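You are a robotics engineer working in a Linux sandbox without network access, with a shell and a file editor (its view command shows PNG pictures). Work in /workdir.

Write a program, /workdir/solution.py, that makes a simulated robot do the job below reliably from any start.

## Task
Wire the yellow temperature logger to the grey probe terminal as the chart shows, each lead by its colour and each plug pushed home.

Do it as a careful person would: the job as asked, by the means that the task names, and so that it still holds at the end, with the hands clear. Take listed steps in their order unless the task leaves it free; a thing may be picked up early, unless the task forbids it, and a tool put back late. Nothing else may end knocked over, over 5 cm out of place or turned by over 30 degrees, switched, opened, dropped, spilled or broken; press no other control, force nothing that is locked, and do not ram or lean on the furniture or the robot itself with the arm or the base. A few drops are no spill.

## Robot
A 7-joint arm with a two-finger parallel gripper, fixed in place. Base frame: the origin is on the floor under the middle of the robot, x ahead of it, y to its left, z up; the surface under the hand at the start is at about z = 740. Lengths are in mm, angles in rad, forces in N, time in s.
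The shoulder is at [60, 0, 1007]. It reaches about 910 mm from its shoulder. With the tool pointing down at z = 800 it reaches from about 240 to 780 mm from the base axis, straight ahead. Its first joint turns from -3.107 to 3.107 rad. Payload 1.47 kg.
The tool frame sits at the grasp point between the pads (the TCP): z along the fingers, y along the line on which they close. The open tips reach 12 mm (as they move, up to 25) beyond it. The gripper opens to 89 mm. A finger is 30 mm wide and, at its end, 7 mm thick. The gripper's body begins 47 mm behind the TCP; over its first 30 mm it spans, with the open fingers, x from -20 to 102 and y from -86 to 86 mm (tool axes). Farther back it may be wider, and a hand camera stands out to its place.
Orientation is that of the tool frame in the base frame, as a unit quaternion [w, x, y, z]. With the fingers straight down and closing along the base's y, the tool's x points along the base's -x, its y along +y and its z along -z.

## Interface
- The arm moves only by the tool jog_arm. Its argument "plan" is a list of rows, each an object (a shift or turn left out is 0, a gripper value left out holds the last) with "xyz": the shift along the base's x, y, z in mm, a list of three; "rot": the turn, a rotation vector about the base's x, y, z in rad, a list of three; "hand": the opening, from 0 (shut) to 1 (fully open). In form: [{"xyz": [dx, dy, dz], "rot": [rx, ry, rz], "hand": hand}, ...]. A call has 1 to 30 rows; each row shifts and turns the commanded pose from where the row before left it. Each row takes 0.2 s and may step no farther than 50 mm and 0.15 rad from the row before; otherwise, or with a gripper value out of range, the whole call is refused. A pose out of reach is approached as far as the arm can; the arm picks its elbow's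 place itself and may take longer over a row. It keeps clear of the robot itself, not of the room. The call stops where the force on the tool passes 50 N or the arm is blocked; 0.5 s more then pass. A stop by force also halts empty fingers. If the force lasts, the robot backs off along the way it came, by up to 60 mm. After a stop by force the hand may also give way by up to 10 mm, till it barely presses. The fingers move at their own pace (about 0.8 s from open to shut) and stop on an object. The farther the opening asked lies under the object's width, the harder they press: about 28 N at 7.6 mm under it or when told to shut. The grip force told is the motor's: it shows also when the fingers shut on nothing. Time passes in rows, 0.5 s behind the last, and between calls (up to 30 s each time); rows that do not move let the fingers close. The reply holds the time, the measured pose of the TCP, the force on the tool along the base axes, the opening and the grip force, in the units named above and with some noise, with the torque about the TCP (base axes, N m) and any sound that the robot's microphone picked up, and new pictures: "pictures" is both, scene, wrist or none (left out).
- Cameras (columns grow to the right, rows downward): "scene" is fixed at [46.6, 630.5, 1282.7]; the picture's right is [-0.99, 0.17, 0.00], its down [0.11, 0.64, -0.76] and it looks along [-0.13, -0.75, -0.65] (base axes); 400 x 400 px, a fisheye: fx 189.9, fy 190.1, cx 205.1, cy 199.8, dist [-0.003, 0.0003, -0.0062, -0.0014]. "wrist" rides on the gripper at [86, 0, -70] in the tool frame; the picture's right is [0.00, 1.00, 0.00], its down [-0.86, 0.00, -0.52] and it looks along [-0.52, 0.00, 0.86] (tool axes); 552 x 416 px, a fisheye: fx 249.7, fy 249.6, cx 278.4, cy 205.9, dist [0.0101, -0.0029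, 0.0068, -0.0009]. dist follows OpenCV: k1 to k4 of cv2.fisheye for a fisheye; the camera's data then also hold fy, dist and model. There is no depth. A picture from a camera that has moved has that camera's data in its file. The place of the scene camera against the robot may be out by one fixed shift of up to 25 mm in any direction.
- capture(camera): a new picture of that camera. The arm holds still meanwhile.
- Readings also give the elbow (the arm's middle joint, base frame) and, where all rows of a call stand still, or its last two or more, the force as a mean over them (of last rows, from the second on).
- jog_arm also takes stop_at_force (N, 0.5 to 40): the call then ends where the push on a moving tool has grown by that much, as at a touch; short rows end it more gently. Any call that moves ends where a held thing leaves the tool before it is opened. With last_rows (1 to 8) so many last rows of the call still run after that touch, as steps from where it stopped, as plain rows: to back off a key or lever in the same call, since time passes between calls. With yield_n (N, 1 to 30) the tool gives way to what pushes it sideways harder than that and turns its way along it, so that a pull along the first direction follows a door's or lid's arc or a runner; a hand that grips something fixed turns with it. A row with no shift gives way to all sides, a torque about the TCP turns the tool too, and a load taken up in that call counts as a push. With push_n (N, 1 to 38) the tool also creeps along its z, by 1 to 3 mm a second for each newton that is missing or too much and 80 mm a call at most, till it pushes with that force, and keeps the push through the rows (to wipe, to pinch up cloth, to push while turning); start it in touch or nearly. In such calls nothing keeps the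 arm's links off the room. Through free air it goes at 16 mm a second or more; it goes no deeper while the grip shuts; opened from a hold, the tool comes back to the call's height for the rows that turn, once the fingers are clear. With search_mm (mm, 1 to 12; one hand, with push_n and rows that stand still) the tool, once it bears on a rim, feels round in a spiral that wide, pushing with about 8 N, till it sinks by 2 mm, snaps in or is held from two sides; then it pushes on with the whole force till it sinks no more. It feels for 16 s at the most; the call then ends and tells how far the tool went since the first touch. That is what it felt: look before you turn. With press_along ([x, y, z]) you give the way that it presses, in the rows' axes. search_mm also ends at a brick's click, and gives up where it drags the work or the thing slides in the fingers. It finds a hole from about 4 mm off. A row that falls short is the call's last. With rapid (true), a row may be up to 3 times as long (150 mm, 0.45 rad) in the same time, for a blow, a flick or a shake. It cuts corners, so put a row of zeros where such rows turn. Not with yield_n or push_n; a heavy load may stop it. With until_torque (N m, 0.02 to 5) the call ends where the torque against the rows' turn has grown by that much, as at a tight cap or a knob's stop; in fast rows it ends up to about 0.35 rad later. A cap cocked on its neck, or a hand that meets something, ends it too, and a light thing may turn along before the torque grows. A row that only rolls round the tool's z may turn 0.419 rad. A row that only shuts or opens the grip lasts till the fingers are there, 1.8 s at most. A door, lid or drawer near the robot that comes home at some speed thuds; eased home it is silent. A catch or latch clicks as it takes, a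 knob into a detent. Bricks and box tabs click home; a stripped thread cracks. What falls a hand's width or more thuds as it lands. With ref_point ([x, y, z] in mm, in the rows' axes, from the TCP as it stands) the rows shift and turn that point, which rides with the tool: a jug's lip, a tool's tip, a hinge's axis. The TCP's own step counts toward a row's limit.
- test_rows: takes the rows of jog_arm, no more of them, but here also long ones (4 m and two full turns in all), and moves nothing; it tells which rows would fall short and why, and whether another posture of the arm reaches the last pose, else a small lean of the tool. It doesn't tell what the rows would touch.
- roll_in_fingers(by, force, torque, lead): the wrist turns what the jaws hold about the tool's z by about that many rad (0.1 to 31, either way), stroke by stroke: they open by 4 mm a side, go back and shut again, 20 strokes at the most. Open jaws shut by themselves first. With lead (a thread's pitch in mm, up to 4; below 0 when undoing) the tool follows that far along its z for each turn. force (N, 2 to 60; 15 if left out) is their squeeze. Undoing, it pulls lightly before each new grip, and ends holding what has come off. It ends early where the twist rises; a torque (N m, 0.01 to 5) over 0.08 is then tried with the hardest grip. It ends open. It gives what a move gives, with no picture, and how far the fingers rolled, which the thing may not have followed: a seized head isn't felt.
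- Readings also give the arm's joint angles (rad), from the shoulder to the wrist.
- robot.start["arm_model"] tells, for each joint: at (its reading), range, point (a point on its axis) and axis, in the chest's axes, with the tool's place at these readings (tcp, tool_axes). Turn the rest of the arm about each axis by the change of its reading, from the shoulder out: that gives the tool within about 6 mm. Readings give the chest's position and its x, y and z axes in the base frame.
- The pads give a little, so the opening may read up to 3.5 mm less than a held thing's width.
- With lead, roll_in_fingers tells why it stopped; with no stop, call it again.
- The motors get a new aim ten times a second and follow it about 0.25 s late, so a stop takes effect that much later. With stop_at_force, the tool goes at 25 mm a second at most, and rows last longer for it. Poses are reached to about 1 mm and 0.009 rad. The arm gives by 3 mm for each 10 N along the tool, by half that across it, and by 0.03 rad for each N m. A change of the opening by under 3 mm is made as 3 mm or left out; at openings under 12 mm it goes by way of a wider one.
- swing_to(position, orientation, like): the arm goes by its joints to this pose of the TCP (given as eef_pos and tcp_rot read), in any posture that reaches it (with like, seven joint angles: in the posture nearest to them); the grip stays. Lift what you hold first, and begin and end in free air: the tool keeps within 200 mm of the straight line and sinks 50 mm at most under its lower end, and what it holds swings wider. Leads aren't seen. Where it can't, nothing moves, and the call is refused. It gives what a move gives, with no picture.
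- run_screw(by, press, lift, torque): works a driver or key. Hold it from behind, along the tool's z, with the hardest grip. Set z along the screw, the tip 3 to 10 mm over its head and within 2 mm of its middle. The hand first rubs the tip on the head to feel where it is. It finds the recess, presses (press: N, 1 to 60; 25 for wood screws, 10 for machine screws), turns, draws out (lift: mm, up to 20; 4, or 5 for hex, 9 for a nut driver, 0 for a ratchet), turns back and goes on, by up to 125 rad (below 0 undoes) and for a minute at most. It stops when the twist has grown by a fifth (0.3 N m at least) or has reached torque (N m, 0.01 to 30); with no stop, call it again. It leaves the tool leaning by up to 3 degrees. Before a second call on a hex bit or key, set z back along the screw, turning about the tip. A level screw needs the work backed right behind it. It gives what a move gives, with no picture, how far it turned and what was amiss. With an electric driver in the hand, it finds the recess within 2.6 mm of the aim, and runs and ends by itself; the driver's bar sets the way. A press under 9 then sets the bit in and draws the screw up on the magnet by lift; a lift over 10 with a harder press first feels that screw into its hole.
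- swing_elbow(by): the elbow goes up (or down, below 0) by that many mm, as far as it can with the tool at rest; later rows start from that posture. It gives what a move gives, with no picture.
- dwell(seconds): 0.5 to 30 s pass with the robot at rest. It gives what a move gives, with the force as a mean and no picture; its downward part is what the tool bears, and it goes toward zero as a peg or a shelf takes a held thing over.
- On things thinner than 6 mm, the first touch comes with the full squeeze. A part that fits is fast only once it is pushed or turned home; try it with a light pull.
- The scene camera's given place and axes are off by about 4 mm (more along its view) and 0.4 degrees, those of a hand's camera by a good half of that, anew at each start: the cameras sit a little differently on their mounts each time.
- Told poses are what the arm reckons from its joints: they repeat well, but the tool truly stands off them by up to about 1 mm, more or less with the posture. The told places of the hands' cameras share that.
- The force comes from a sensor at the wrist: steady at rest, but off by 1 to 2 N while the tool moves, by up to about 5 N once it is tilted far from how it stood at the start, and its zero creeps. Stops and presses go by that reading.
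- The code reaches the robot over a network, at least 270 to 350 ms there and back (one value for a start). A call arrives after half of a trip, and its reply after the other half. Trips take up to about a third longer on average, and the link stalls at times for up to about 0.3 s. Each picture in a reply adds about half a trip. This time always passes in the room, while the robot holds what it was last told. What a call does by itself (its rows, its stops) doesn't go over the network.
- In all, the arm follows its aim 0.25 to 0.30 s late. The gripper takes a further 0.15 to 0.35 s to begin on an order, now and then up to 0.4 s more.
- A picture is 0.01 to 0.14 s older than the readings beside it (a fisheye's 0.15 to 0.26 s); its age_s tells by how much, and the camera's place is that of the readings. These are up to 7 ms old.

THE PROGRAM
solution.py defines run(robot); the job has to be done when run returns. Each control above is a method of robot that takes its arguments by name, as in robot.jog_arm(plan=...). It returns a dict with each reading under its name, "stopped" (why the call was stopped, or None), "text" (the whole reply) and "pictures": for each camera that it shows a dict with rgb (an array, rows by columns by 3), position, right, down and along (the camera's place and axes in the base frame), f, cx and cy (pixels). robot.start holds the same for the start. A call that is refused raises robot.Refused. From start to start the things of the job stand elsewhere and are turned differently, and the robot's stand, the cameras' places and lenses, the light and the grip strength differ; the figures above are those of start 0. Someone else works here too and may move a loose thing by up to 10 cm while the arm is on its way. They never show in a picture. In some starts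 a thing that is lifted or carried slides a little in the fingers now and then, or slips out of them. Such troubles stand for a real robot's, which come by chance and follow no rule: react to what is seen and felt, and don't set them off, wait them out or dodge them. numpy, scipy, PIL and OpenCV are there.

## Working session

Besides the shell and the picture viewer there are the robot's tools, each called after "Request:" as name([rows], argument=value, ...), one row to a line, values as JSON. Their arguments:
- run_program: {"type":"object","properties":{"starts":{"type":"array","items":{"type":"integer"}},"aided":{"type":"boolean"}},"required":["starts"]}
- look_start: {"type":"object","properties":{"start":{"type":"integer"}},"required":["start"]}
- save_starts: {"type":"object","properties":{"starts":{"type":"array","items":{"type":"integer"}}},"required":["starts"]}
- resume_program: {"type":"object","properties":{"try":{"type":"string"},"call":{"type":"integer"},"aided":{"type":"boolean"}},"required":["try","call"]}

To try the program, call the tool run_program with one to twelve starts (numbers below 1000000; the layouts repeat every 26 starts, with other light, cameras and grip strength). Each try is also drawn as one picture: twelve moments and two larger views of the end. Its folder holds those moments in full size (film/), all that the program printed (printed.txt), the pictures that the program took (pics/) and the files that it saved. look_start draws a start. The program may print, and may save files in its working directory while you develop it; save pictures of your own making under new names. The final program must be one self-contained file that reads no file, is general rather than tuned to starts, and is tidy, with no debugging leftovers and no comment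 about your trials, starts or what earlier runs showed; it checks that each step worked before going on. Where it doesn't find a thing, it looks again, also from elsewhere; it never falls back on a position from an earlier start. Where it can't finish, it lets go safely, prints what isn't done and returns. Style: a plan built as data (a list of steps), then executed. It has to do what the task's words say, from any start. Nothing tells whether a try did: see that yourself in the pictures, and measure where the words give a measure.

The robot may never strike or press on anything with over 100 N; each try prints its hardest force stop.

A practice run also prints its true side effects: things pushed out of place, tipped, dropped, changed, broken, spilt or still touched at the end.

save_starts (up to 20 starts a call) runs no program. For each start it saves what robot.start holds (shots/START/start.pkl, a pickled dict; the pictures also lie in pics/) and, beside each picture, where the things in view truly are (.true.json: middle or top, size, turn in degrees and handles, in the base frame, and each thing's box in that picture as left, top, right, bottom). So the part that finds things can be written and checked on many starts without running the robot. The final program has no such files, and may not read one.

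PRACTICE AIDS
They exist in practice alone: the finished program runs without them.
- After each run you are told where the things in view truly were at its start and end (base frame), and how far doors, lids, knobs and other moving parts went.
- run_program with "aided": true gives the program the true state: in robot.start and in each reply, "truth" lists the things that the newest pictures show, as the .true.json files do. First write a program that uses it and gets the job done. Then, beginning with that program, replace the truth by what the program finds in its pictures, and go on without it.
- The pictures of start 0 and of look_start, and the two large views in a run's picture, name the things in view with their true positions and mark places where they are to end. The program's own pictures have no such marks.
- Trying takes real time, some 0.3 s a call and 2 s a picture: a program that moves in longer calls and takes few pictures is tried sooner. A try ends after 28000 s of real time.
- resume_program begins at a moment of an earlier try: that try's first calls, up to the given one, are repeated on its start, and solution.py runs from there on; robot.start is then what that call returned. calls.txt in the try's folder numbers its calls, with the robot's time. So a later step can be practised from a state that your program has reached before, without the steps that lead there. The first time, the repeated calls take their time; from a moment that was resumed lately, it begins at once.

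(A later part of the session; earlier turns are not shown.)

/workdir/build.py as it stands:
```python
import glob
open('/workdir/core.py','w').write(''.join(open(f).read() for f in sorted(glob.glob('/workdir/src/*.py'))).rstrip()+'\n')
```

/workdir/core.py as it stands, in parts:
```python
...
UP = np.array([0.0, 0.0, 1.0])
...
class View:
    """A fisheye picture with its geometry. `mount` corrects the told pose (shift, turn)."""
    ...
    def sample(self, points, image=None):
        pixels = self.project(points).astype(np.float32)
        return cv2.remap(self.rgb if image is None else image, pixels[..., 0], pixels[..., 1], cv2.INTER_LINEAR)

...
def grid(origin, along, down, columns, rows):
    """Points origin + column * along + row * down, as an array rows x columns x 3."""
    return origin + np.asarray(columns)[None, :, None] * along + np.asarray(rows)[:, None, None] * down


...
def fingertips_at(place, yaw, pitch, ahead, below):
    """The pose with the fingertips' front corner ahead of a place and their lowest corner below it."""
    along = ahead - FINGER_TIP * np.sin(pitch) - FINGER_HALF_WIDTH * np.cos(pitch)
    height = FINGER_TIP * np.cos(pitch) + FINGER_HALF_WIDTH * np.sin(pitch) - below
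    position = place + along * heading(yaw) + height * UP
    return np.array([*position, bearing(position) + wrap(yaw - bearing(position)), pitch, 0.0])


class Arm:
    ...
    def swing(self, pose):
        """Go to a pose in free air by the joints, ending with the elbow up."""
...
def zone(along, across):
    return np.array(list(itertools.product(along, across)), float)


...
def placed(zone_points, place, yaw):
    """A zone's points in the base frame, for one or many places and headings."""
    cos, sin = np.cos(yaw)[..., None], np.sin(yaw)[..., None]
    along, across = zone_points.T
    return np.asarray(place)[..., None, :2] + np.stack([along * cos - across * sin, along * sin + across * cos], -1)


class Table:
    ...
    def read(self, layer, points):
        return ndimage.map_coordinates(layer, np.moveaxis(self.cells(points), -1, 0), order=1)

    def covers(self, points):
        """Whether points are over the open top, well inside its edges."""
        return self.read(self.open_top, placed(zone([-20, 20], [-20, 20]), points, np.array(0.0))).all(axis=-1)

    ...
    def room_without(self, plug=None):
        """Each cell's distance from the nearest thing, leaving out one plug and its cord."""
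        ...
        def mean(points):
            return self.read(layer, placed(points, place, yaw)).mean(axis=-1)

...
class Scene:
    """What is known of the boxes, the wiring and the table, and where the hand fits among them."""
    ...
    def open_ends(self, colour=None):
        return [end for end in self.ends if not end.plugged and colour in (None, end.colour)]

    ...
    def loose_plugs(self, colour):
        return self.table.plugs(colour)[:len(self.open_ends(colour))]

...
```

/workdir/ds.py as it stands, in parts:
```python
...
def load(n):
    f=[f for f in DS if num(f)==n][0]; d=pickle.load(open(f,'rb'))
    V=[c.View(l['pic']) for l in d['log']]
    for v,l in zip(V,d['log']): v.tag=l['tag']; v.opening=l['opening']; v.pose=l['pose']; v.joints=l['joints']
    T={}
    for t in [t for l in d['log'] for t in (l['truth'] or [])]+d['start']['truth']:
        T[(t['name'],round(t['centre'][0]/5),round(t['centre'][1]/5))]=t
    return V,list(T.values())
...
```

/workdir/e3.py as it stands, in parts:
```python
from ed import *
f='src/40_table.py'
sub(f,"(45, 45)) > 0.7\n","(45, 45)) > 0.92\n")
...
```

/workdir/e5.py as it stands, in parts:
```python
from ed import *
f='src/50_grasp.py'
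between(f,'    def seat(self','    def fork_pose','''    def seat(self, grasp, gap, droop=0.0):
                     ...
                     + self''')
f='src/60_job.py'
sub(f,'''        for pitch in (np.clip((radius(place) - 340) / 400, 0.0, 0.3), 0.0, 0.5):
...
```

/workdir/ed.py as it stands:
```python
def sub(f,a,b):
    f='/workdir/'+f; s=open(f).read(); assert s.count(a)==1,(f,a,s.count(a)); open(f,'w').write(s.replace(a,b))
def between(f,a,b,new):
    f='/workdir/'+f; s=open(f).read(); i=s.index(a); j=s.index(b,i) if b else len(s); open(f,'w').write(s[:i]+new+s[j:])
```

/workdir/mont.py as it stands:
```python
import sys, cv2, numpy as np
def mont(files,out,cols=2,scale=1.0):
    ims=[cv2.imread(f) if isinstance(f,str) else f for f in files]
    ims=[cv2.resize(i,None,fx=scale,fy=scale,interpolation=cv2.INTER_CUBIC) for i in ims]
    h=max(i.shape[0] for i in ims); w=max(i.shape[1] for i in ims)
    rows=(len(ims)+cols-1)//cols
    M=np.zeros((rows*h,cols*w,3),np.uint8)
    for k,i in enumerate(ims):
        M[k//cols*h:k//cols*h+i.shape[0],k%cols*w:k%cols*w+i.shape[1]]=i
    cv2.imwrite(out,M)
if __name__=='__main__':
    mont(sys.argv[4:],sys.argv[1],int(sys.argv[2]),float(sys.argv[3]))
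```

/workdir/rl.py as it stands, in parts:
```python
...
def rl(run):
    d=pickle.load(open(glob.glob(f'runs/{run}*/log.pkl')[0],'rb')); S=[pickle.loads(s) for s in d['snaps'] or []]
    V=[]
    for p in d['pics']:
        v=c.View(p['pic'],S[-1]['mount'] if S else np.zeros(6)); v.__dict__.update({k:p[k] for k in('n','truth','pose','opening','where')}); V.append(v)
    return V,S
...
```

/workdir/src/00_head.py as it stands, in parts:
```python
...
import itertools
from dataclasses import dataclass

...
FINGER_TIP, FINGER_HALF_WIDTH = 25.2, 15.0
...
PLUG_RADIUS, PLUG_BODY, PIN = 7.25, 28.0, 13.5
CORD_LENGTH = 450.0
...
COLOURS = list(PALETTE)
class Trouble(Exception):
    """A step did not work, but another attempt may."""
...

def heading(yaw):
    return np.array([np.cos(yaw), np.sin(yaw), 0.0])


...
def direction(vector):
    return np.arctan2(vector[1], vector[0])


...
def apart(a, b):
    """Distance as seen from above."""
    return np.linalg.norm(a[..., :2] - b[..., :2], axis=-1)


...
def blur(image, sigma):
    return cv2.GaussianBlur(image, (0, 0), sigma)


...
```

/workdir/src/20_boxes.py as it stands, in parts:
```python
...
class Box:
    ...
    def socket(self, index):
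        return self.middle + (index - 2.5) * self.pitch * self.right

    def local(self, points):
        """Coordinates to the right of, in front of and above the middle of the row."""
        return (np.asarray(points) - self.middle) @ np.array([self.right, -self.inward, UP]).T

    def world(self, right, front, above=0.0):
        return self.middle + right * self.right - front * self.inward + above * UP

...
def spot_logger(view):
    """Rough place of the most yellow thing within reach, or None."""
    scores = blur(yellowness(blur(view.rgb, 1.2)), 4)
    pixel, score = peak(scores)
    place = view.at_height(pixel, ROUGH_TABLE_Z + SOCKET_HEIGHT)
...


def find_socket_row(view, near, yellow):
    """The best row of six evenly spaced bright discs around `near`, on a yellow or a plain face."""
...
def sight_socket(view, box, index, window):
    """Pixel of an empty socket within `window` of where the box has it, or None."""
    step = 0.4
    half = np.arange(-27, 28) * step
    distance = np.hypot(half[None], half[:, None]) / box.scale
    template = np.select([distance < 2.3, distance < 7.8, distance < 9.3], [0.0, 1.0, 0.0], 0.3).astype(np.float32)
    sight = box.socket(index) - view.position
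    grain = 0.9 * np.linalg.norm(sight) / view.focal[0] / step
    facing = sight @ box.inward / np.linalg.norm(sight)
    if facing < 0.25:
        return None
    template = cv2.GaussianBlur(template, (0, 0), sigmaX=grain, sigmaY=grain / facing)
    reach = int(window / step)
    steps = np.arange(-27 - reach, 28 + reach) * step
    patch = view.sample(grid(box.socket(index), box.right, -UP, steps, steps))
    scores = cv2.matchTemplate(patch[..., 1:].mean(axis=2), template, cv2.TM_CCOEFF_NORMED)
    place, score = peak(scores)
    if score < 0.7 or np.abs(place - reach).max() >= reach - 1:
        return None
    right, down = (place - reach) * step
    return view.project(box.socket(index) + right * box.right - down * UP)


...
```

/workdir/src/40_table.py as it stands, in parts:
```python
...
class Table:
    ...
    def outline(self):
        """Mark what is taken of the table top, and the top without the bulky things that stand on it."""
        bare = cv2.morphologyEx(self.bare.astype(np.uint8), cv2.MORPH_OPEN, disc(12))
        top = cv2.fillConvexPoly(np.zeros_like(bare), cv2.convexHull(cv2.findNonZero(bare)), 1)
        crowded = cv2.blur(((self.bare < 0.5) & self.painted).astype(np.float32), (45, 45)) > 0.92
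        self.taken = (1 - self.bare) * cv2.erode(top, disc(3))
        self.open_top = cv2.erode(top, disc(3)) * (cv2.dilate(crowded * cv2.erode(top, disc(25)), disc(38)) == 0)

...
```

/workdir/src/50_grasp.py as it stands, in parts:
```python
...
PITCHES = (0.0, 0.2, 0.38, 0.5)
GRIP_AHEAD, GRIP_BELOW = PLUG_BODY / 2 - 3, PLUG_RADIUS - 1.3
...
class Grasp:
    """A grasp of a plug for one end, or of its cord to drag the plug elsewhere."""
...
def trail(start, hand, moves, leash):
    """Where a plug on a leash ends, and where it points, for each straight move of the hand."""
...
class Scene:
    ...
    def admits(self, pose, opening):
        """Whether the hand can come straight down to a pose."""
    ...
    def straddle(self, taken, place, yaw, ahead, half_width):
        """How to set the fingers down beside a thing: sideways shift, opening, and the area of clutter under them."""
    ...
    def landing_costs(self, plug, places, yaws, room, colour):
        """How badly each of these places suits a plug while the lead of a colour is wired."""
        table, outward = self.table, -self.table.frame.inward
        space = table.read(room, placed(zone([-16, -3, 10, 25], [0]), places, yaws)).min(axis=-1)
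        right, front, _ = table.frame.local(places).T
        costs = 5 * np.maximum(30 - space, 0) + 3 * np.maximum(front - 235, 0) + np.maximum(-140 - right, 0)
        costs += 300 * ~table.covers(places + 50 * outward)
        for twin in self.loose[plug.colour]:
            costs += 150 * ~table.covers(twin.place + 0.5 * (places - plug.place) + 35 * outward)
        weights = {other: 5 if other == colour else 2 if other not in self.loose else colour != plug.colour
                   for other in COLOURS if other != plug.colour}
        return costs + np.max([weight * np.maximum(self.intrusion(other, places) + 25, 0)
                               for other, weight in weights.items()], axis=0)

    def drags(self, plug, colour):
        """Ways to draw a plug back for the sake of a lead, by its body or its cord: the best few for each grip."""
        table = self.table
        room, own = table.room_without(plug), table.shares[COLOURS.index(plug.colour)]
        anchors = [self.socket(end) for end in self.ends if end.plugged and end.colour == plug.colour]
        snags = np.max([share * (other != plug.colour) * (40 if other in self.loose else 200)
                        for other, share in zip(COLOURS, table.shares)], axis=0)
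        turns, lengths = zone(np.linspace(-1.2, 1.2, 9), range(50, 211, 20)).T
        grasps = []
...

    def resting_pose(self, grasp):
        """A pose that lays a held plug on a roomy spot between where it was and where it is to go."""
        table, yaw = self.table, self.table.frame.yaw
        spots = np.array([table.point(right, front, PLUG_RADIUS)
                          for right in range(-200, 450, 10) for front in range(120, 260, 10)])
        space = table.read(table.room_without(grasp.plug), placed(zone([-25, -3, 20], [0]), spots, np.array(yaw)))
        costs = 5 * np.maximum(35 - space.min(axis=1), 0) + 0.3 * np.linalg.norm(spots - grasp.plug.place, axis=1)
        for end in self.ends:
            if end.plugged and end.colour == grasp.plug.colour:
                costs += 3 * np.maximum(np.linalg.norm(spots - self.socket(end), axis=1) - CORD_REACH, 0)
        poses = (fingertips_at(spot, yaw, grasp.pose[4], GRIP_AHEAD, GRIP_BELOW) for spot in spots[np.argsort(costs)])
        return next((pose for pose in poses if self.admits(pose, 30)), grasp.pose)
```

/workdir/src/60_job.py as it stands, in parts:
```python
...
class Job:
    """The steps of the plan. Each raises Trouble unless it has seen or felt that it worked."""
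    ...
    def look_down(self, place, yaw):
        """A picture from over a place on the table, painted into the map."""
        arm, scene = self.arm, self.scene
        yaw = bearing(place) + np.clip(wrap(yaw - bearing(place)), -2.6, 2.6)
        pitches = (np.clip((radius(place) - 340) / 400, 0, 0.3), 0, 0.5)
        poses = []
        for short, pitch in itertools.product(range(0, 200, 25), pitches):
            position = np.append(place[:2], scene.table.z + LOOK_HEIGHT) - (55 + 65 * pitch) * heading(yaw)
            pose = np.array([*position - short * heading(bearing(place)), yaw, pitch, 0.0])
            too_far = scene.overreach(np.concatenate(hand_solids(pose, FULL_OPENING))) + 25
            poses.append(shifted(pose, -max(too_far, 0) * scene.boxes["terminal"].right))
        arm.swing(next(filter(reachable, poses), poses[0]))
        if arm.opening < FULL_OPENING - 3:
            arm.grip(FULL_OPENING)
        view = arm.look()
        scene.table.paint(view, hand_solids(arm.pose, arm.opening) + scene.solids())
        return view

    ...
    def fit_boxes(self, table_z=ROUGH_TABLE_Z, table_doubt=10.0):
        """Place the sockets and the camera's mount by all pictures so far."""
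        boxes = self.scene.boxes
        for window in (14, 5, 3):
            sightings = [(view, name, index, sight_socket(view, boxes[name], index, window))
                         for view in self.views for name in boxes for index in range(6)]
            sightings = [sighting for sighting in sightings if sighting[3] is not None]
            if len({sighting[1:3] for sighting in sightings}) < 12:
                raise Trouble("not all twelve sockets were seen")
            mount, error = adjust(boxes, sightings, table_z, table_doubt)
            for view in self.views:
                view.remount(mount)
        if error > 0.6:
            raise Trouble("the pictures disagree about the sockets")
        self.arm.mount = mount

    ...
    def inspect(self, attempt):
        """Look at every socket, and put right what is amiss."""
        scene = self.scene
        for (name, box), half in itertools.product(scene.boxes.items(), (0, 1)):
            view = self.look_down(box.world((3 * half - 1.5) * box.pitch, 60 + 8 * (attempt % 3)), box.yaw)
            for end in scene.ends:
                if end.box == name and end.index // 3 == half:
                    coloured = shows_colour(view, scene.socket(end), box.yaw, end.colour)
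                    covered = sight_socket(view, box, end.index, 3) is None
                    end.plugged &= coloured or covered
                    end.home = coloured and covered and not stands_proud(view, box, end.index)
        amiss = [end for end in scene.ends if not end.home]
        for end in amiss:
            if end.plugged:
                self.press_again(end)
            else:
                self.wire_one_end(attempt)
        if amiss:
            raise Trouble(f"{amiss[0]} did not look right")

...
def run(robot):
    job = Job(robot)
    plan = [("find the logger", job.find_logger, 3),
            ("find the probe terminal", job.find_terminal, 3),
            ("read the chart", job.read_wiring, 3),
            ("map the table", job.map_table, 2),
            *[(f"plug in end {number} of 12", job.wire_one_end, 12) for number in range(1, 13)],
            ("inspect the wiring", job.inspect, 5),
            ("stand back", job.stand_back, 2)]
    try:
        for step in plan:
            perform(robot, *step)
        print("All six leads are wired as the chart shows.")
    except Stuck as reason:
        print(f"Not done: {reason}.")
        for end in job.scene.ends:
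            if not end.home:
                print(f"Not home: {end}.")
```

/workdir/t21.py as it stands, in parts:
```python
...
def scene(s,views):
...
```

View /workdir/v/a.png

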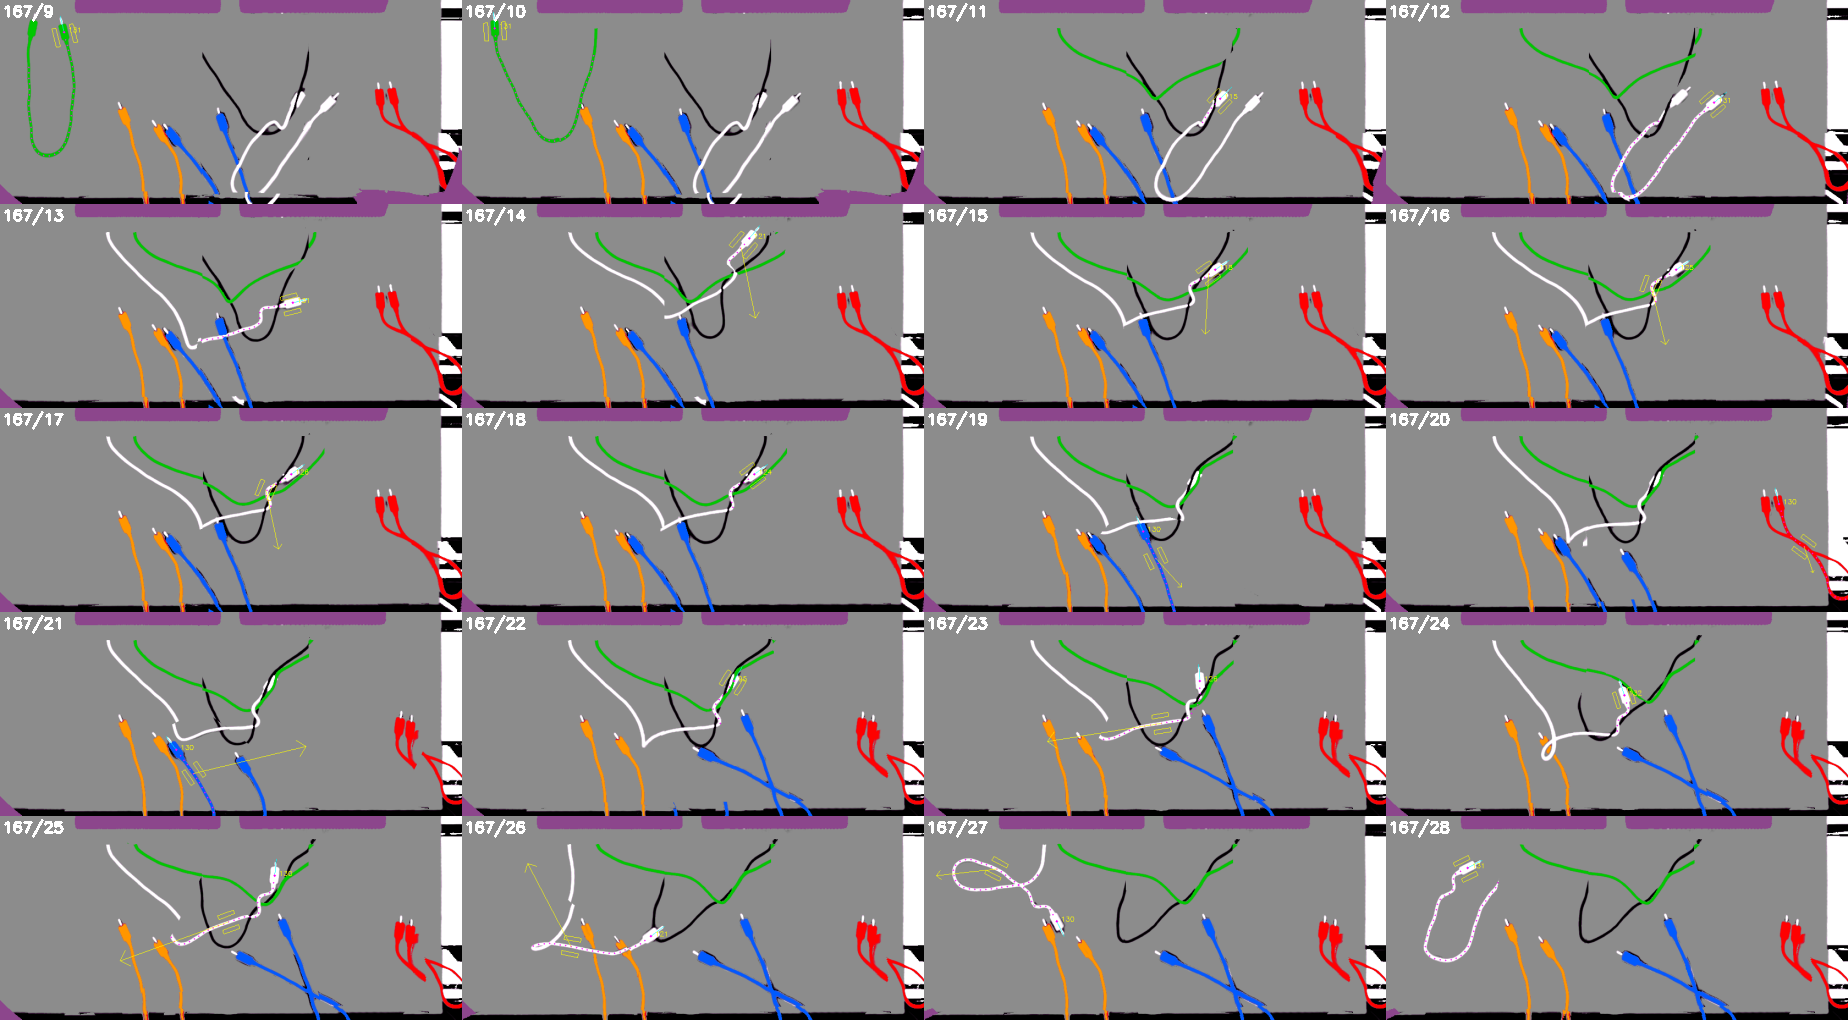

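```bash
cd /workdir && python3 - <<'E'
from ed import *
sub('src/20_boxes.py','''    """Pixel of an empty socket within `window` of where the box has it, or None."""''','''    """Pixel of an empty socket within `window` (sideways, upward) of where the box has it, or None."""''')
sub('src/20_boxes.py','''    reach = int(window / step)
    steps = np.arange(-27 - reach, 28 + reach) * step
    patch = view.sample(grid(box.socket(index), box.right, -UP, steps, steps))
''','''    reach = (np.array(window) / step).astype(int)
    columns, rows = (np.arange(-27 - cells, 28 + cells) * step for cells in reach)
    patch = view.sample(grid(box.socket(index), box.right, -UP, columns, rows))
''')
sub('src/20_boxes.py','np.abs(place - reach).max() >= reach - 1:','np.any(np.abs(place - reach) >= reach - 1):')
sub('src/60_job.py','for window in (14, 5, 3):','for window in ((16, 36), (6, 10), (3, 3)):')
sub('src/60_job.py','end.index, 3) is None','end.index, (3, 3)) is None')
E
python3 build.py; cat t21.py | head -30; cat rl.py; cat > t43.py <<'E'
"""redo the box fit from logged pictures"""
import pickle,sys,glob,numpy as np,core as c,types
np.set_printoptions(suppress=True,precision=2,linewidth=200)
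for f in sorted(sum((glob.glob(f'runs/{a}*/log.pkl') for a in sys.argv[1:]),[])):
    d=pickle.load(open(f,'rb'))
    if not d['snaps']: continue
    s=pickle.loads(d['snaps'][0]); P=d['pics']
    j=c.Job.__new__(c.Job); j.scene=c.Scene(); j.arm=types.SimpleNamespace(mount=np.zeros(6))
    W=lambda w:[p['pic'] for p in P if p['where']==w]
    v0=c.View(W('find_logger')[-1]); L=j.scene.boxes['logger']=c.find_socket_row(v0,c.spot_logger(v0),True)
    j.views=[v0]+[c.View(p) for p in W('find_terminal')[-2:]]
    j.scene.boxes['terminal']=c.find_socket_row(j.views[-1],L.world(300,0),False); j.fit_boxes()
    first=s['boxes']['logger'].local(j.scene.boxes['logger'].middle)
    j.views+=[c.View(p,j.arm.mount) for p in W('read_wiring')[:1]+W('map_table')[:4]]
    j.fit_boxes(); j.fit_boxes(s['z'],.15); B=j.scene.boxes; L=B['logger']
    seen=[sum(any(c.sight_socket(v,b,k,(3,3)) is not None for v in j.views[-4:]) for k in range(6)) for b in B.values()]
    print(f[5:17],'first',first,'now',s['boxes']['logger'].local(L.middle),'T',L.local(B['terminal'].middle)[:1],seen,L.socket(3)-11.5*L.inward,flush=True)
E
python3 t43.py 027 024 023
```

```text
from rl import *
from mont import mont
import sys
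def cases(runs,want):
    for run in runs:
        V,S=rl(run)
        for k,s in enumerate(S):
            if want(s): yield run,k,s,V[s['npics']-1]
def scene(s,views):
    sc=c.Scene(); sc.boxes=s['boxes']; sc.ends=s['ends']; sc.table=c.Table(s['frame'],s['z'])
    for v in views: sc.table.paint(v,c.hand_solids(v.pose,v.opening)+sc.solids())
    return sc
if __name__=='__main__':
  ims=[]
  for run,k,s,v in cases([f'020_start{i}' for i in range(130,142)],lambda s:s['grasp'].end is None):
    sc=scene(s,[v]); p=s['grasp'].plug
    g=c.grid(p.place,c.heading(p.yaw-np.pi/2),-c.heading(p.yaw),np.arange(-40,40,.7),np.arange(-60,75,.7))
    a=np.ascontiguousarray(v.sample(g)[...,::-1].astype(np.uint8)); d=dbg.draw(sc.table); b=np.stack([sc.table.read(d[...,i],g) for i in range(3)],-1)
    cv2.putText(a,f'{run[-3:]}/{k} c{sc.straddle(p.place,p.yaw,c.GRIP_AHEAD,c.PLUG_RADIUS)[2]:.0f}',(2,12),0,.4,(255,255,255)); ims.append(np.hstack([a,b]))
  print(len(ims)); mont(ims,'v/a.png',8)
from tl import *
import core as c, dbg
np.set_printoptions(suppress=True,precision=1,linewidth=200)
def rl(run):
    d=pickle.load(open(glob.glob(f'runs/{run}*/log.pkl')[0],'rb')); S=[pickle.loads(s) for s in d['snaps'] or []]
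    V=[]
    for p in d['pics']:
        v=c.View(p['pic'],S[-1]['mount'] if S else np.zeros(6)); v.__dict__.update({k:p[k] for k in('n','truth','pose','opening','where')}); V.append(v)
    return V,S
def bgr(v,t=None):
    im=np.ascontiguousarray(v.rgb[...,::-1].astype(np.uint8)); cv2.putText(im,f'#{v.n}' if t is None else t,(2,14),0,.5,(255,255,255)); return im
023_start143 first [0.67 3.08 3.25] now [-0. -0. -0.] T [300.12] [6, 6] [275.8  603.   792.06]
023_start145 first [ 0.72 -0.89  0.21] now [-0. -0. -0.] T [299.98] [6, 6] [365.12 557.74 775.94]
023_start148 first [0.18 1.   0.22] now [ 0. -0.  0.] T [300.51] [6, 6] [392.49 553.62 776.92]
023_start150 first [ 1.67 -2.22 -0.81] now [ 0. -0. -0.] T [300.] [6, 6] [375.91 576.96 783.08]
024_start154 first [ 2.07 -1.99 -2.34] now [ 0. -0. -0.] T [299.73] [6, 6] [449.23 555.96 782.75]
024_start155 first [ 1.87 -3.04 -1.41] now [-0.  0.  0.] T [299.92] [6, 6] [590.79 236.88 792.72]
024_start156 first [ 0.85  0.76 -2.11] now [-0. -0.  0.] T [299.74] [6, 6] [561.96 331.39 783.93]
024_start157 first [-1.97 -2.83 -2.4 ] now [ 0.  0. -0.] T [299.69] [6, 6] [568.35 304.37 790.91]
024_start158 first [-0.62  0.45  0.75] now [ 0. -0. -0.] T [299.94] [6, 6] [281.58 608.03 789.21]
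024_start159 first [-0.56  1.83  2.26] now [ 0. -0.  0.] T [300.34] [6, 6] [349.91 545.76 787.83]
024_start160 first [-0.7   0.02  0.13] now [-0.  0.  0.] T [299.94] [6, 6] [412.54 573.83 787.93]
024_start161 first [ 1.01 -2.3  -0.7 ] now [ 0. -0.  0.] T [299.93] [6, 6] [593.44 274.14 788.29]
024_start162 first [-0.62  1.49  2.38] now [-0.01  0.   -0.  ] T [299.64] [6, 6] [351.19 626.9  782.1 ]
024_start163 first [-1.64 -0.87  0.71] now [ 0. -0. -0.] T [300.04] [6, 6] [ 621.21 -191.56  783.43]
027_start164 first [ 1.09 -0.3  -1.63] now [-0.  0. -0.] T [300.32] [6, 6] [575.1  180.39 783.36]
027_start165 first [ 0.27 -1.39 -0.61] now [0. 0. 0.] T [300.07] [6, 6] [224.78 636.58 789.71]
027_start166 first [ 0.26 -1.44  0.95] now [-0.  0. -0.] T [299.79] [6, 6] [589.32 303.73 774.23]
027_start167 first [2.17 1.34 2.13] now [-0. -0. -0.] T [299.83] [6, 6] [706.79 178.28 778.15]
027_start168 first [-0.33 -3.26 -0.17] now [-0. -0. -0.] T [299.79] [6, 6] [275.87 587.39 782.69]
027_start169 first [-0.23  4.59  2.66] now [-0. -0. -0.] T [300.1] [6, 6] [274.92 603.72 792.07]
027_start170 first [-0.03 -2.89 -0.82] now [0. 0. 0.] T [299.9] [6, 6] [569.35 367.93 785.2 ]
027_start171 first [-1.02  2.92  2.57] now [ 0.  0. -0.] T [300.15] [6, 6] [365.58 558.15 776.17]
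027_start172 first [-0.6  -2.85  0.83] now [-0. -0.  0.] T [300.09] [6, 6] [579.25 308.34 778.79]
027_start173 first [0.22 0.29 1.74] now [-0. -0. -0.] T [300.28] [6, 6] [549.01 268.32 780.74]
027_start174 first [-0.54  0.06 -0.51] now [ 1.28  6.17 -0.41] T [299.38] [6, 6] [392.53 551.59 777.63]
027_start175 first [-1.81 -2.64 -1.06] now [ 0. -0.  0.] T [299.16] [6, 6] [595.03 165.45 788.34]
```

```bash
cd /workdir && python3 - <<'E'
from ed import *
between('src/50_grasp.py','    def drags(self, plug, colour):','    def resting_pose','''    def holds(self, plug):
        """Grasps by which a plug can be moved: on its pin, its body or its cord. Each comes with its leash."""
        table = self.table
        own = table.shares[COLOURS.index(plug.colour)]
        spots = [(plug.cord[i], direction(plug.cord[i - 3] - plug.cord[i + 3]), 5.0, 5 * i + PLUG_BODY / 2, 0)
                 for i in range(6, min(len(plug.cord) - 3, 58), 2)
                 if table.read(own, plug.cord[i - 2:i + 3]).mean() > 0.5]
        if plug.score > 1:
            pin = plug.place + (PLUG_BODY / 2 + FINGER_HALF_WIDTH + 3) * heading(plug.yaw)
            spots += [(plug.cord[0], plug.yaw, PLUG_RADIUS, 0, 15), (pin[:2], plug.yaw, 3.5, 0, 60)]
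        for spot, yaw, half_width, leash, cost in spots:
            place = np.append(spot, table.z)
            shift, opening, clutter = self.straddle(table.taken, place, yaw, FINGER_HALF_WIDTH, half_width)
            between = table.read(table.taken, placed(zone(range(-14, 15), range(-7, 8)), place, np.array(yaw))).mean()
            cost += min(20 * clutter, 400) + clutter + 8 * max(min(21, 2 * half_width + 11) - opening, 0)
            cost += leash and leash + 300 * max(between - 0.5, 0)
            for turn, pitch in [(0, pitch) for pitch in PITCHES[:3]] + [(np.pi, 0)]:
                pose = fingertips_at(place + shift, yaw + turn, pitch, FINGER_HALF_WIDTH, 0.0)
                if self.admits(pose, opening):
                    yield Grasp(pose, opening, plug, cost + 100 * pitch + 40 * turn), place, yaw, leash
                    break

    def drags(self, plug, colour):
        """Ways to draw a plug elsewhere for the sake of a lead: the best few for each hold."""
        table = self.table
        room = table.room_without(plug)
        anchors = [self.socket(end) for end in self.ends if end.plugged and end.colour == plug.colour]
        snags = np.max([share * (other != plug.colour) * (40 if other in self.loose else 200)
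                        for other, share in zip(COLOURS, table.shares)], axis=0)
        veers, lengths = zone(np.linspace(-3, 3, 21), range(50, 211, 20)).T
        turns = 0.45 * np.sin(2 * veers)
        grasps = []
        for hold, place, yaw, leash in self.holds(plug):
            moves = -lengths[:, None] * headings(yaw + veers)
            if leash:
                places, yaws = trail(plug.place, place, moves, leash)
            else:
                yaws = yaw + turns
                places = plug.place + moves + (plug.place - place) @ heading(yaw) * (headings(yaws) - heading(yaw))
            costs = (60 + hold.cost + 300 * max(0.5 - plug.score, 0) + 0.15 * lengths
                     + (70 * veers ** 2 if leash else 45 * np.abs(veers))
                     + table.read(snags, np.linspace(place + 0 * moves, place + 1.1 * moves, 80)).max(axis=0)
                     + self.landing_costs(plug, places, yaws, room, colour))
            drags = ((replace(hold, cost=costs[k], drag_to=hold.pose + [*moves[k], turns[k], 0, 0]),
                      fingertips_at(places[k], yaws[k], 0.2, GRIP_AHEAD + 15, GRIP_BELOW)) for k in np.argsort(costs))
            grasps += itertools.islice(
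                (grasp for grasp, next_grip in drags
                 if all(apart(grasp.drag_to, anchor) < CORD_LENGTH - leash for anchor in anchors)
                 and table.covers(grasp.drag_to) and self.admits(grasp.drag_to, 25) and self.admits(next_grip, 40)), 3)
        return grasps

''')
sub('src/50_grasp.py','''35 * outward)
        weights''','''35 * outward)
            if twin is not plug:
                costs += 4 * np.maximum(35 - np.abs((places - twin.place) @ heading(twin.yaw + np.pi / 2)), 0)
        weights''')
sub('src/00_head.py','from dataclasses import dataclass','from contextlib import suppress\nfrom dataclasses import dataclass, replace')
sub('src/00_head.py','''def heading(yaw):
    return np.array([np.cos(yaw), np.sin(yaw), 0.0])''','''def heading(yaw):
    return np.array([np.cos(yaw), np.sin(yaw), 0.0 * yaw]).T''')
s=open('src/50_grasp.py').read().replace('headings(','heading('); open('src/50_grasp.py','w').write(s)
sub('src/60_job.py','''        arm.swing(next(filter(reachable, poses), poses[0]))
''','''        with suppress(Trouble):
            arm.swing(next(filter(reachable, poses), poses[0]))
''')
sub('src/60_job.py','''"""A picture from over a place on the table, painted into the map."""''','''"""A picture from over a place on the table, or from as near as the arm gets, painted into the map."""''')
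sub('src/60_job.py','''            if len({sighting[1:3] for sighting in sightings}) < 12:
                raise Trouble("not all twelve sockets were seen")
''','''            if len({(name, index) for view, name, index, _ in sightings if view in self.views[-4:]}) < 9:
                raise Trouble("the last pictures show too few of the sockets")
''')
sub('src/60_job.py','job.wire_one_end, 12)','job.wire_one_end, 20)')
E
python3 build.py; python3 t34.py 027:168:3 027:168:4 027:168:6 027:168:12 027:168:17 027:168:22 027:168:24 027:168:30 027:169:-1 027:169:16 027:169:17 027:169:24 027:167:20 027:167:35 027:167:14 027:167:15
```

```text
027:168:3 1.0 {'blu': -660, 'whi': 47, 'gre': 242, 'red': 281, 'ora': -202, 'bla': 290} orange 174 None 21.0
027:168:4 0.6 {'blu': -723, 'whi': 152, 'gre': 335, 'red': 45, 'ora': -101, 'bla': 290} blue 223 None 21.0
027:168:6 0.5 {'blu': -46, 'whi': -28, 'gre': 188, 'red': 197, 'ora': -299, 'bla': -11} orange 174 None 21.0
027:168:12 0.9 {'blu': -123, 'whi': 119, 'red': 3, 'ora': 0} red 70 terminal 25.5
027:168:17 0.7 {'blu': -180, 'ora': 180} blue 457 None 18.0
027:168:22 0.6 {'ora': 0} orange 238 None 18.0
027:168:24 0.4 {'ora': 0} orange 290 None 18.0
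027:168:30 0.4 {'ora': 0} orange 278 None 18.0
027:169:-1 0.2 {'gre': -1500} green 222 None 25.5
027:169:16 0.4 {'whi': 114, 'gre': -236, 'bla': 122} green 223 None 18.0
027:169:17 0.1 {'whi': 195, 'gre': -196, 'bla': 1} green 173 None 21.0
027:169:24 0.4 {'gre': 0} green 283 None 25.5
027:167:20 0.1 {'blu': 0, 'whi': -1500, 'red': 0, 'ora': 0} white 1064 None 17.0
027:167:35 0.3 {'red': 0} red 563 None 21.0
027:167:14 0.0 {'blu': 54, 'whi': -1500, 'red': 60, 'ora': 60} white 377 None 25.5
027:167:15 0.0 {'blu': 43, 'whi': -1500, 'red': 60, 'ora': 60} white 977 None 21.5
```

View /workdir/v/a.png

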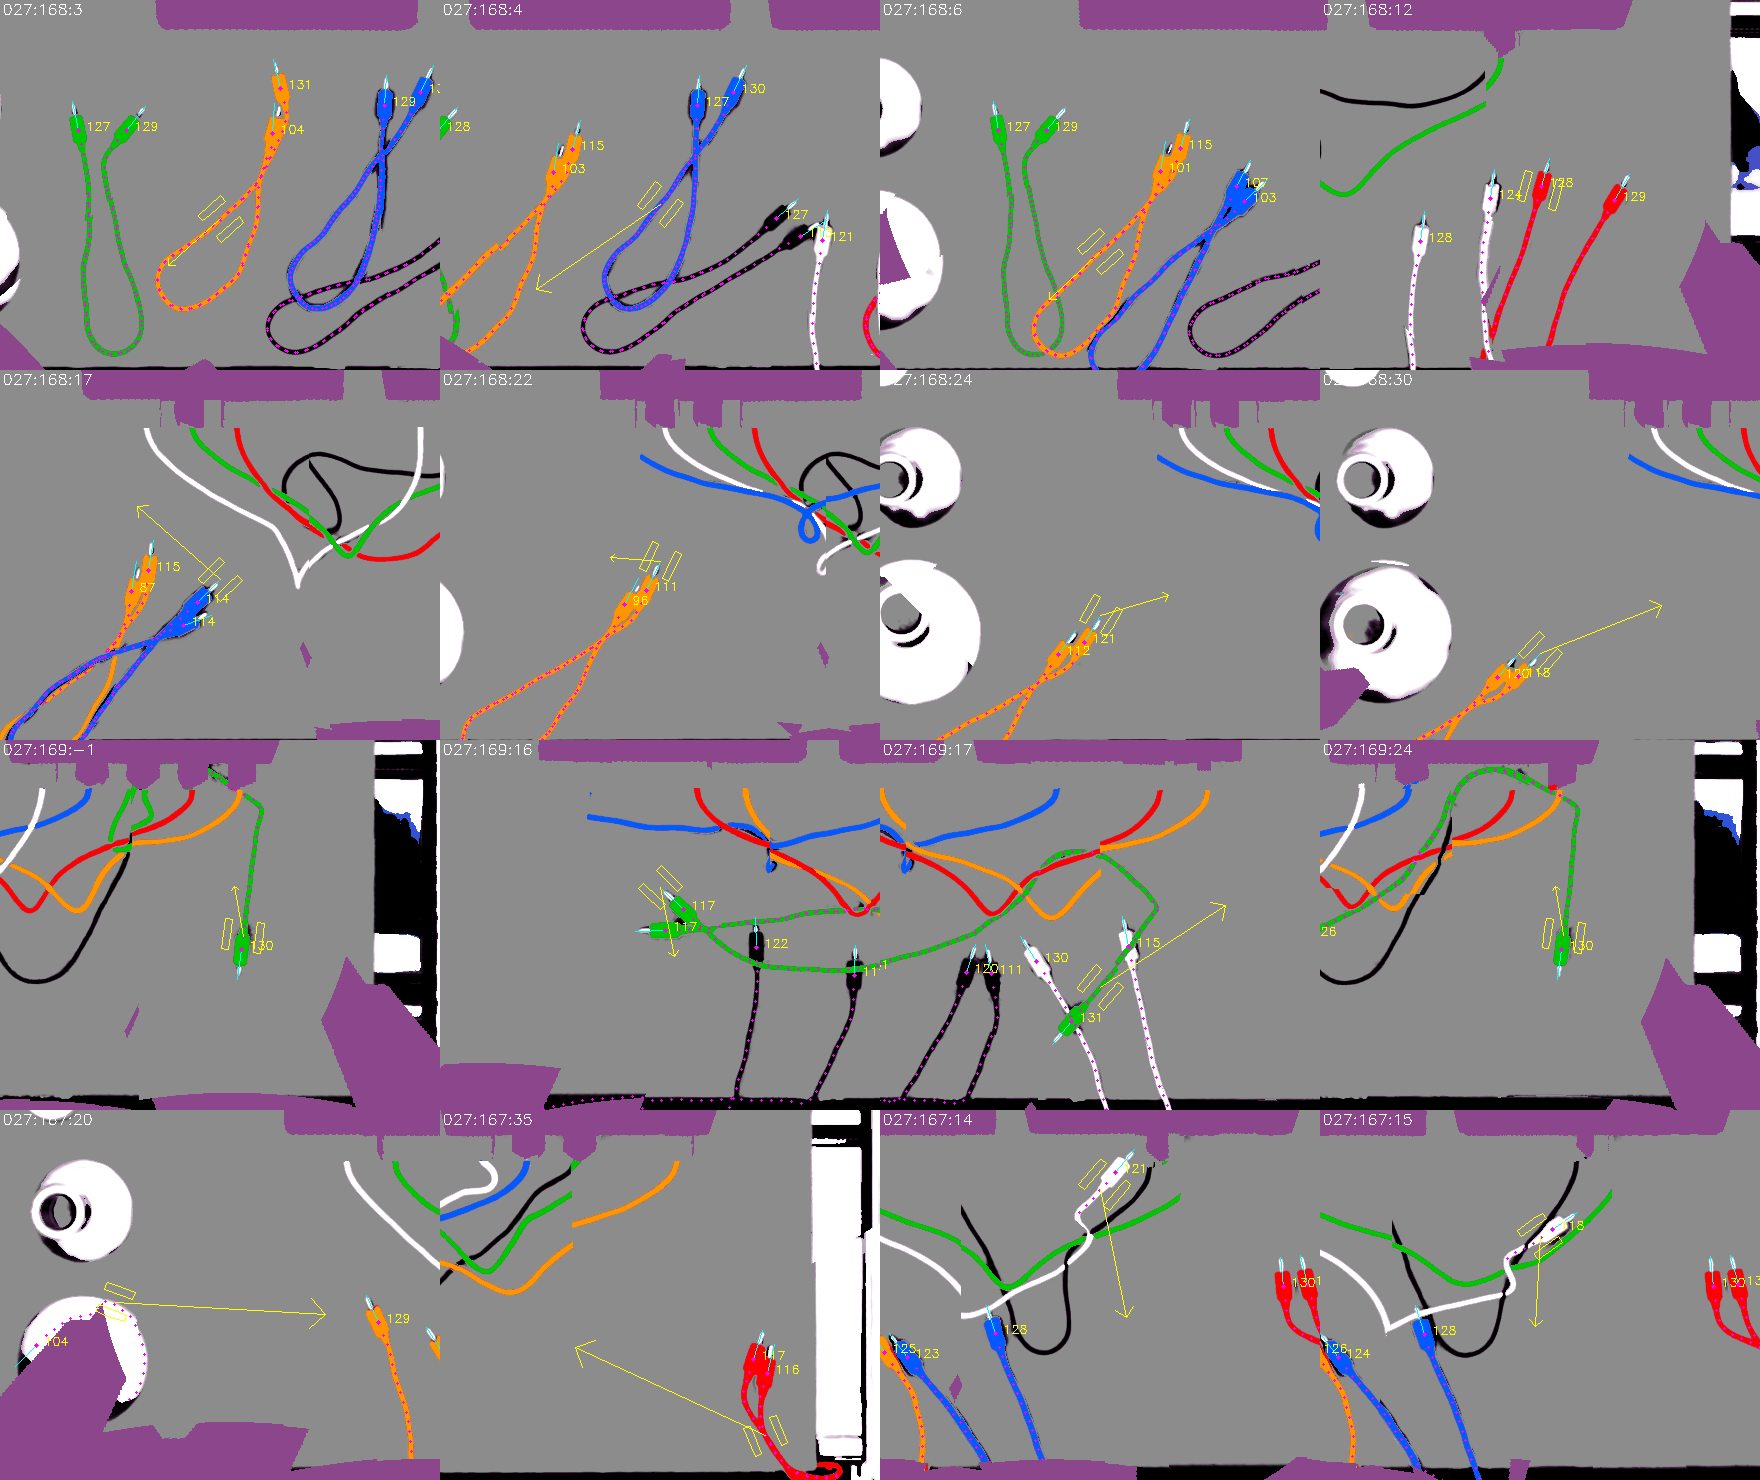

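```bash
cd /workdir && cat > t44.py <<'E'
"""cache the loose plugs seen before every logged action"""
from t21 import *
import os
from multiprocessing import Pool
def one(d):
    run=d.split('/')[1]
    try: V,S=rl(run)
    except Exception as e: return run,[]
    out=[]
    for k,s in enumerate(S):
        vs=[v for v in V[S[k-1]['npics'] if k else 0:s['npics']] if v.where=='choose_grasp']
        sc=scene(s,vs); loose={k:sc.loose_plugs(k) for k in c.COLOURS if sc.open_ends(k)}
        out.append(dict(s,loose=loose))
    return run,out
if __name__=='__main__':
    cv2.setNumThreads(1)
    D=pickle.load(open('acts.pkl','rb')) if os.path.exists('acts.pkl') else {}
    todo=[f for a in sys.argv[1:] for f in sorted(glob.glob(f'runs/{a}*/log.pkl')) if f.split('/')[1] not in D]
    with Pool(2) as p: D.update(dict(p.map(one,todo,1)))
    pickle.dump(D,open('acts.pkl','wb'))
E
time OMP_NUM_THREADS=1 python3 t44.py 027 024 023
```

```text
Still running in the background as job /tmp/bash_jobs.1000/8ede37c3c0eb (pid 4904).
```

```bash
cd /workdir && cat > t45.py <<'E'
import pickle,numpy as np,core as c
from scipy.spatial.distance import cdist
D=pickle.load(open('acts.pkl','rb')); R=[]
for run,A in D.items():
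    for k,(a,b) in enumerate(zip(A,A[1:])):
        g=a['grasp']; col=g.plug.colour
        if g.end or len(a['loose'].get(col,[]))!=2 or len(b['loose'].get(col,[]))!=2: continue
        p,t=sorted(a['loose'][col],key=lambda q:c.apart(q.place,g.plug.place))
        mv=(g.drag_to-g.pose)[:3]; leash=c.apart(g.pose,p.place)
        pred=c.trail(p.place,g.pose[:3],mv[None],max(leash,14))[0][0]
        p2,t2=sorted(b['loose'][col],key=lambda q:c.apart(q.place,pred))
        if c.apart(p2.place,p.place)<8: continue
        cross=cdist(p.cord[:22],t.cord[:22]).min()
        R.append((cross<6,leash>30,np.linalg.norm(mv),c.apart(p2.place,pred),c.apart(t2.place,t.place),c.apart(p.place,t.place),c.apart(pred,t.place),c.apart(p2.place,t2.place)))
R=np.array(R); np.set_printoptions(suppress=True,precision=0,linewidth=200)
for cr in (0,1):
  for cord in (0,1):
    r=R[(R[:,0]==cr)&(R[:,1]==cord)]; r=r[np.argsort(r[:,2])]
    print('cross',cr,'cord',cord,len(r),'bunched after',np.mean(r[:,7]<27).round(2))
    for i,n in zip(range(2,8),'move err twinmove before predicted after'.split()): print('  %9s'%n,' '.join('%3d'%x for x in r[::max(1,len(r)//25),i]))
E
python3 t45.py
```

```text
cross 0 cord 0 81 bunched after 0.0
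       move  49  49  49  49  50  50  50  50  50  50  69  70  89  90  90 109 109 110 110 110 129 130 130 150 169 170 190
        err   3   1   0   0   2   4   6   1   3   3   0   1   1   5   7   1  29   3  22  11   3  20   1  23  19  23  25
   twinmove   2  13  13   2   3   1   8  11   1   4  28   0   0   1   2  26   2   4   1  23  25  21  59   1   7   0  55
     before  40  66  66  64  62  75 119  58  94  56  59 150 209 154  56  78  43 116  52  57 148  51  39  51  68  32  52
  predicted  59  54  67  44  38 119  95  73 121  75  95 137 151  85 106  56 119  53 132  74  98 150 118 179 157 195 166
      after  55  47  61  44  35 119  86  65 120  67  69 137 150  84 101  32 112  55 128 100 115 132  64 186 140 200  99
cross 0 cord 1 104 bunched after 0.1
       move  49  49  49  50  50  50  69  70  70  89  90  90  90 109 109 110 129 130 130 149 150 150 169 170 190 210
        err   9  32   3  42   1   6  25  29   1   1  25   3  32   2   7   7  41  35  11   4  27  74  28  28  20   1
   twinmove   5  17   6  14   1   5   1  11  15   8   3  33 714  25  10  28   1   5   3  17 100 113  10  11 157 345
     before  61  34 133  44 107  85  23 171  80 135  42  51  42  49 119  21  74 149 146  90 220 114  48  49  51 549
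  predicted 105  30  96  88  94  69  80 202  91  95 130  83  87 129  48 119 145  67  46 151 334  74 189 190 146 343
      after  99  18  92  57  91  58  60 199  77  93 119  52 659 106  44  87 153  29  36 135 256 114 184 184  24  21
cross 1 cord 0 5 bunched after 0.0
       move  49  49  50  89 130
        err  13   2  16   3   4
   twinmove   0  34  27  42  14
     before  96  67  27  21  46
  predicted 105  51  16  70  96
      after 111  53  27  38  81
cross 1 cord 1 30 bunched after 0.23
       move  49  49  49  49  49  49  49  49  50  50  50  50  50  70  70  70  70  70  89  89  90  90  90  90  90 109 130 130 150 150
        err  15   4   2  18   5   5   6   9   9  36   3  23   2   2   2  18  80   2  48   2  16  18  13  36  76  17   4  48  89   2
   twinmove  13  46  52  18  45  50  41  47  15   4  42  50  44  36  68  64   0  50   1  87  34  17   2   2  18   6 115 164 285 106
     before  33  21  44  19  27  30  36  24  24  97  27  38  26  21  30  45  40  49  29  46  43  35  29  45  18  53  18  36  27  37
  predicted  48  62  69  17  68  79  74  62  24 130  23  13  71  63  99 111  99  84  98 111 130 121  59  93  95 145 136  81 155 113
      after  45  19  30  21  23  28  35  20  33 103  22  61  30  30  31  29  29  46  86  36  89  97  50  78  18 146  28  40 220  17
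```

```bash
cd /workdir && python3 - <<'E'
from ed import *
sub('src/50_grasp.py','''        spots = [(plug.cord[i], direction(plug.cord[i - 3] - plug.cord[i + 3]), 5.0, 5 * i + PLUG_BODY / 2, 0)
                 for i''','''        hooked = any(cdist(plug.cord[:22], twin.cord[:22]).min() < 6
                     for twin in self.loose[plug.colour] if twin is not plug)
        spots = [(plug.cord[i], direction(plug.cord[i - 3] - plug.cord[i + 3]), 5, 5 * i + PLUG_BODY / 2, 130 * hooked)
                 for i''')
sub('src/50_grasp.py','''                if self.admits(pose, opening):
                    yield''','''                if table.read(table.open_top, place[None]).all() and self.admits(pose, opening):
                    yield''')
sub('src/40_table.py','''        crowded = cv2.blur(((self.bare < 0.5) & self.painted).astype(np.float32), (45, 45)) > 0.92
''','''        known = cv2.blur(self.painted.astype(np.float32), (45, 45))
        crowded = (cv2.blur(self.bare, (45, 45)) < 0.08 * known) & (known > 0.35)
''')
E
python3 build.py; python3 t34.py 027:168:3 027:168:4 027:168:6 027:168:2 027:168:17 027:167:20 027:167:35 027:167:0 027:174:14 027:173:2 027:164:1 027:171:12
```

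```text
027:168:3 1.1 {'blu': -660, 'whi': 47, 'gre': 242, 'red': 281, 'ora': -202, 'bla': 290} orange 263 None 18.0
027:168:4 0.7 {'blu': -723, 'whi': 152, 'gre': 335, 'red': 45, 'ora': -101, 'bla': 290} blue 239 None 18.0
027:168:6 0.6 {'blu': -46, 'whi': -28, 'gre': 188, 'red': 197, 'ora': -299, 'bla': -11} orange 233 None 18.0
027:168:2 1.3 {'blu': -600, 'whi': 108, 'gre': 302, 'red': 332, 'ora': -143, 'bla': 0} black 158 None 25.5
027:168:17 0.5 {'blu': -180, 'ora': 180} blue 457 None 18.0
027:167:20 0.0 {'blu': 40, 'whi': -1500, 'red': 60, 'ora': 60} white 735 terminal 25.5
027:167:35 0.2 {'red': 0} red 607 None 18.0
027:167:0 1.7 {'blu': -382, 'whi': 472, 'gre': 429, 'red': -34, 'ora': 150, 'bla': -635} red 152 None 21.0
027:174:14 0.7 {'blu': -25, 'whi': -154, 'gre': -2, 'red': 180, 'ora': 2} green 13 logger 25.5
027:173:2 2.0 {'blu': -133, 'whi': 70, 'gre': 111, 'red': 58, 'ora': -107} orange 106 None 25.5
027:164:1 2.7 {'blu': -562, 'whi': 221, 'gre': 205, 'red': 180, 'ora': 297, 'bla': -343} green 132 None 25.5
027:171:12 0.0 {'gre': 0, 'red': -1500, 'ora': 0} red 0 logger 25.5
```

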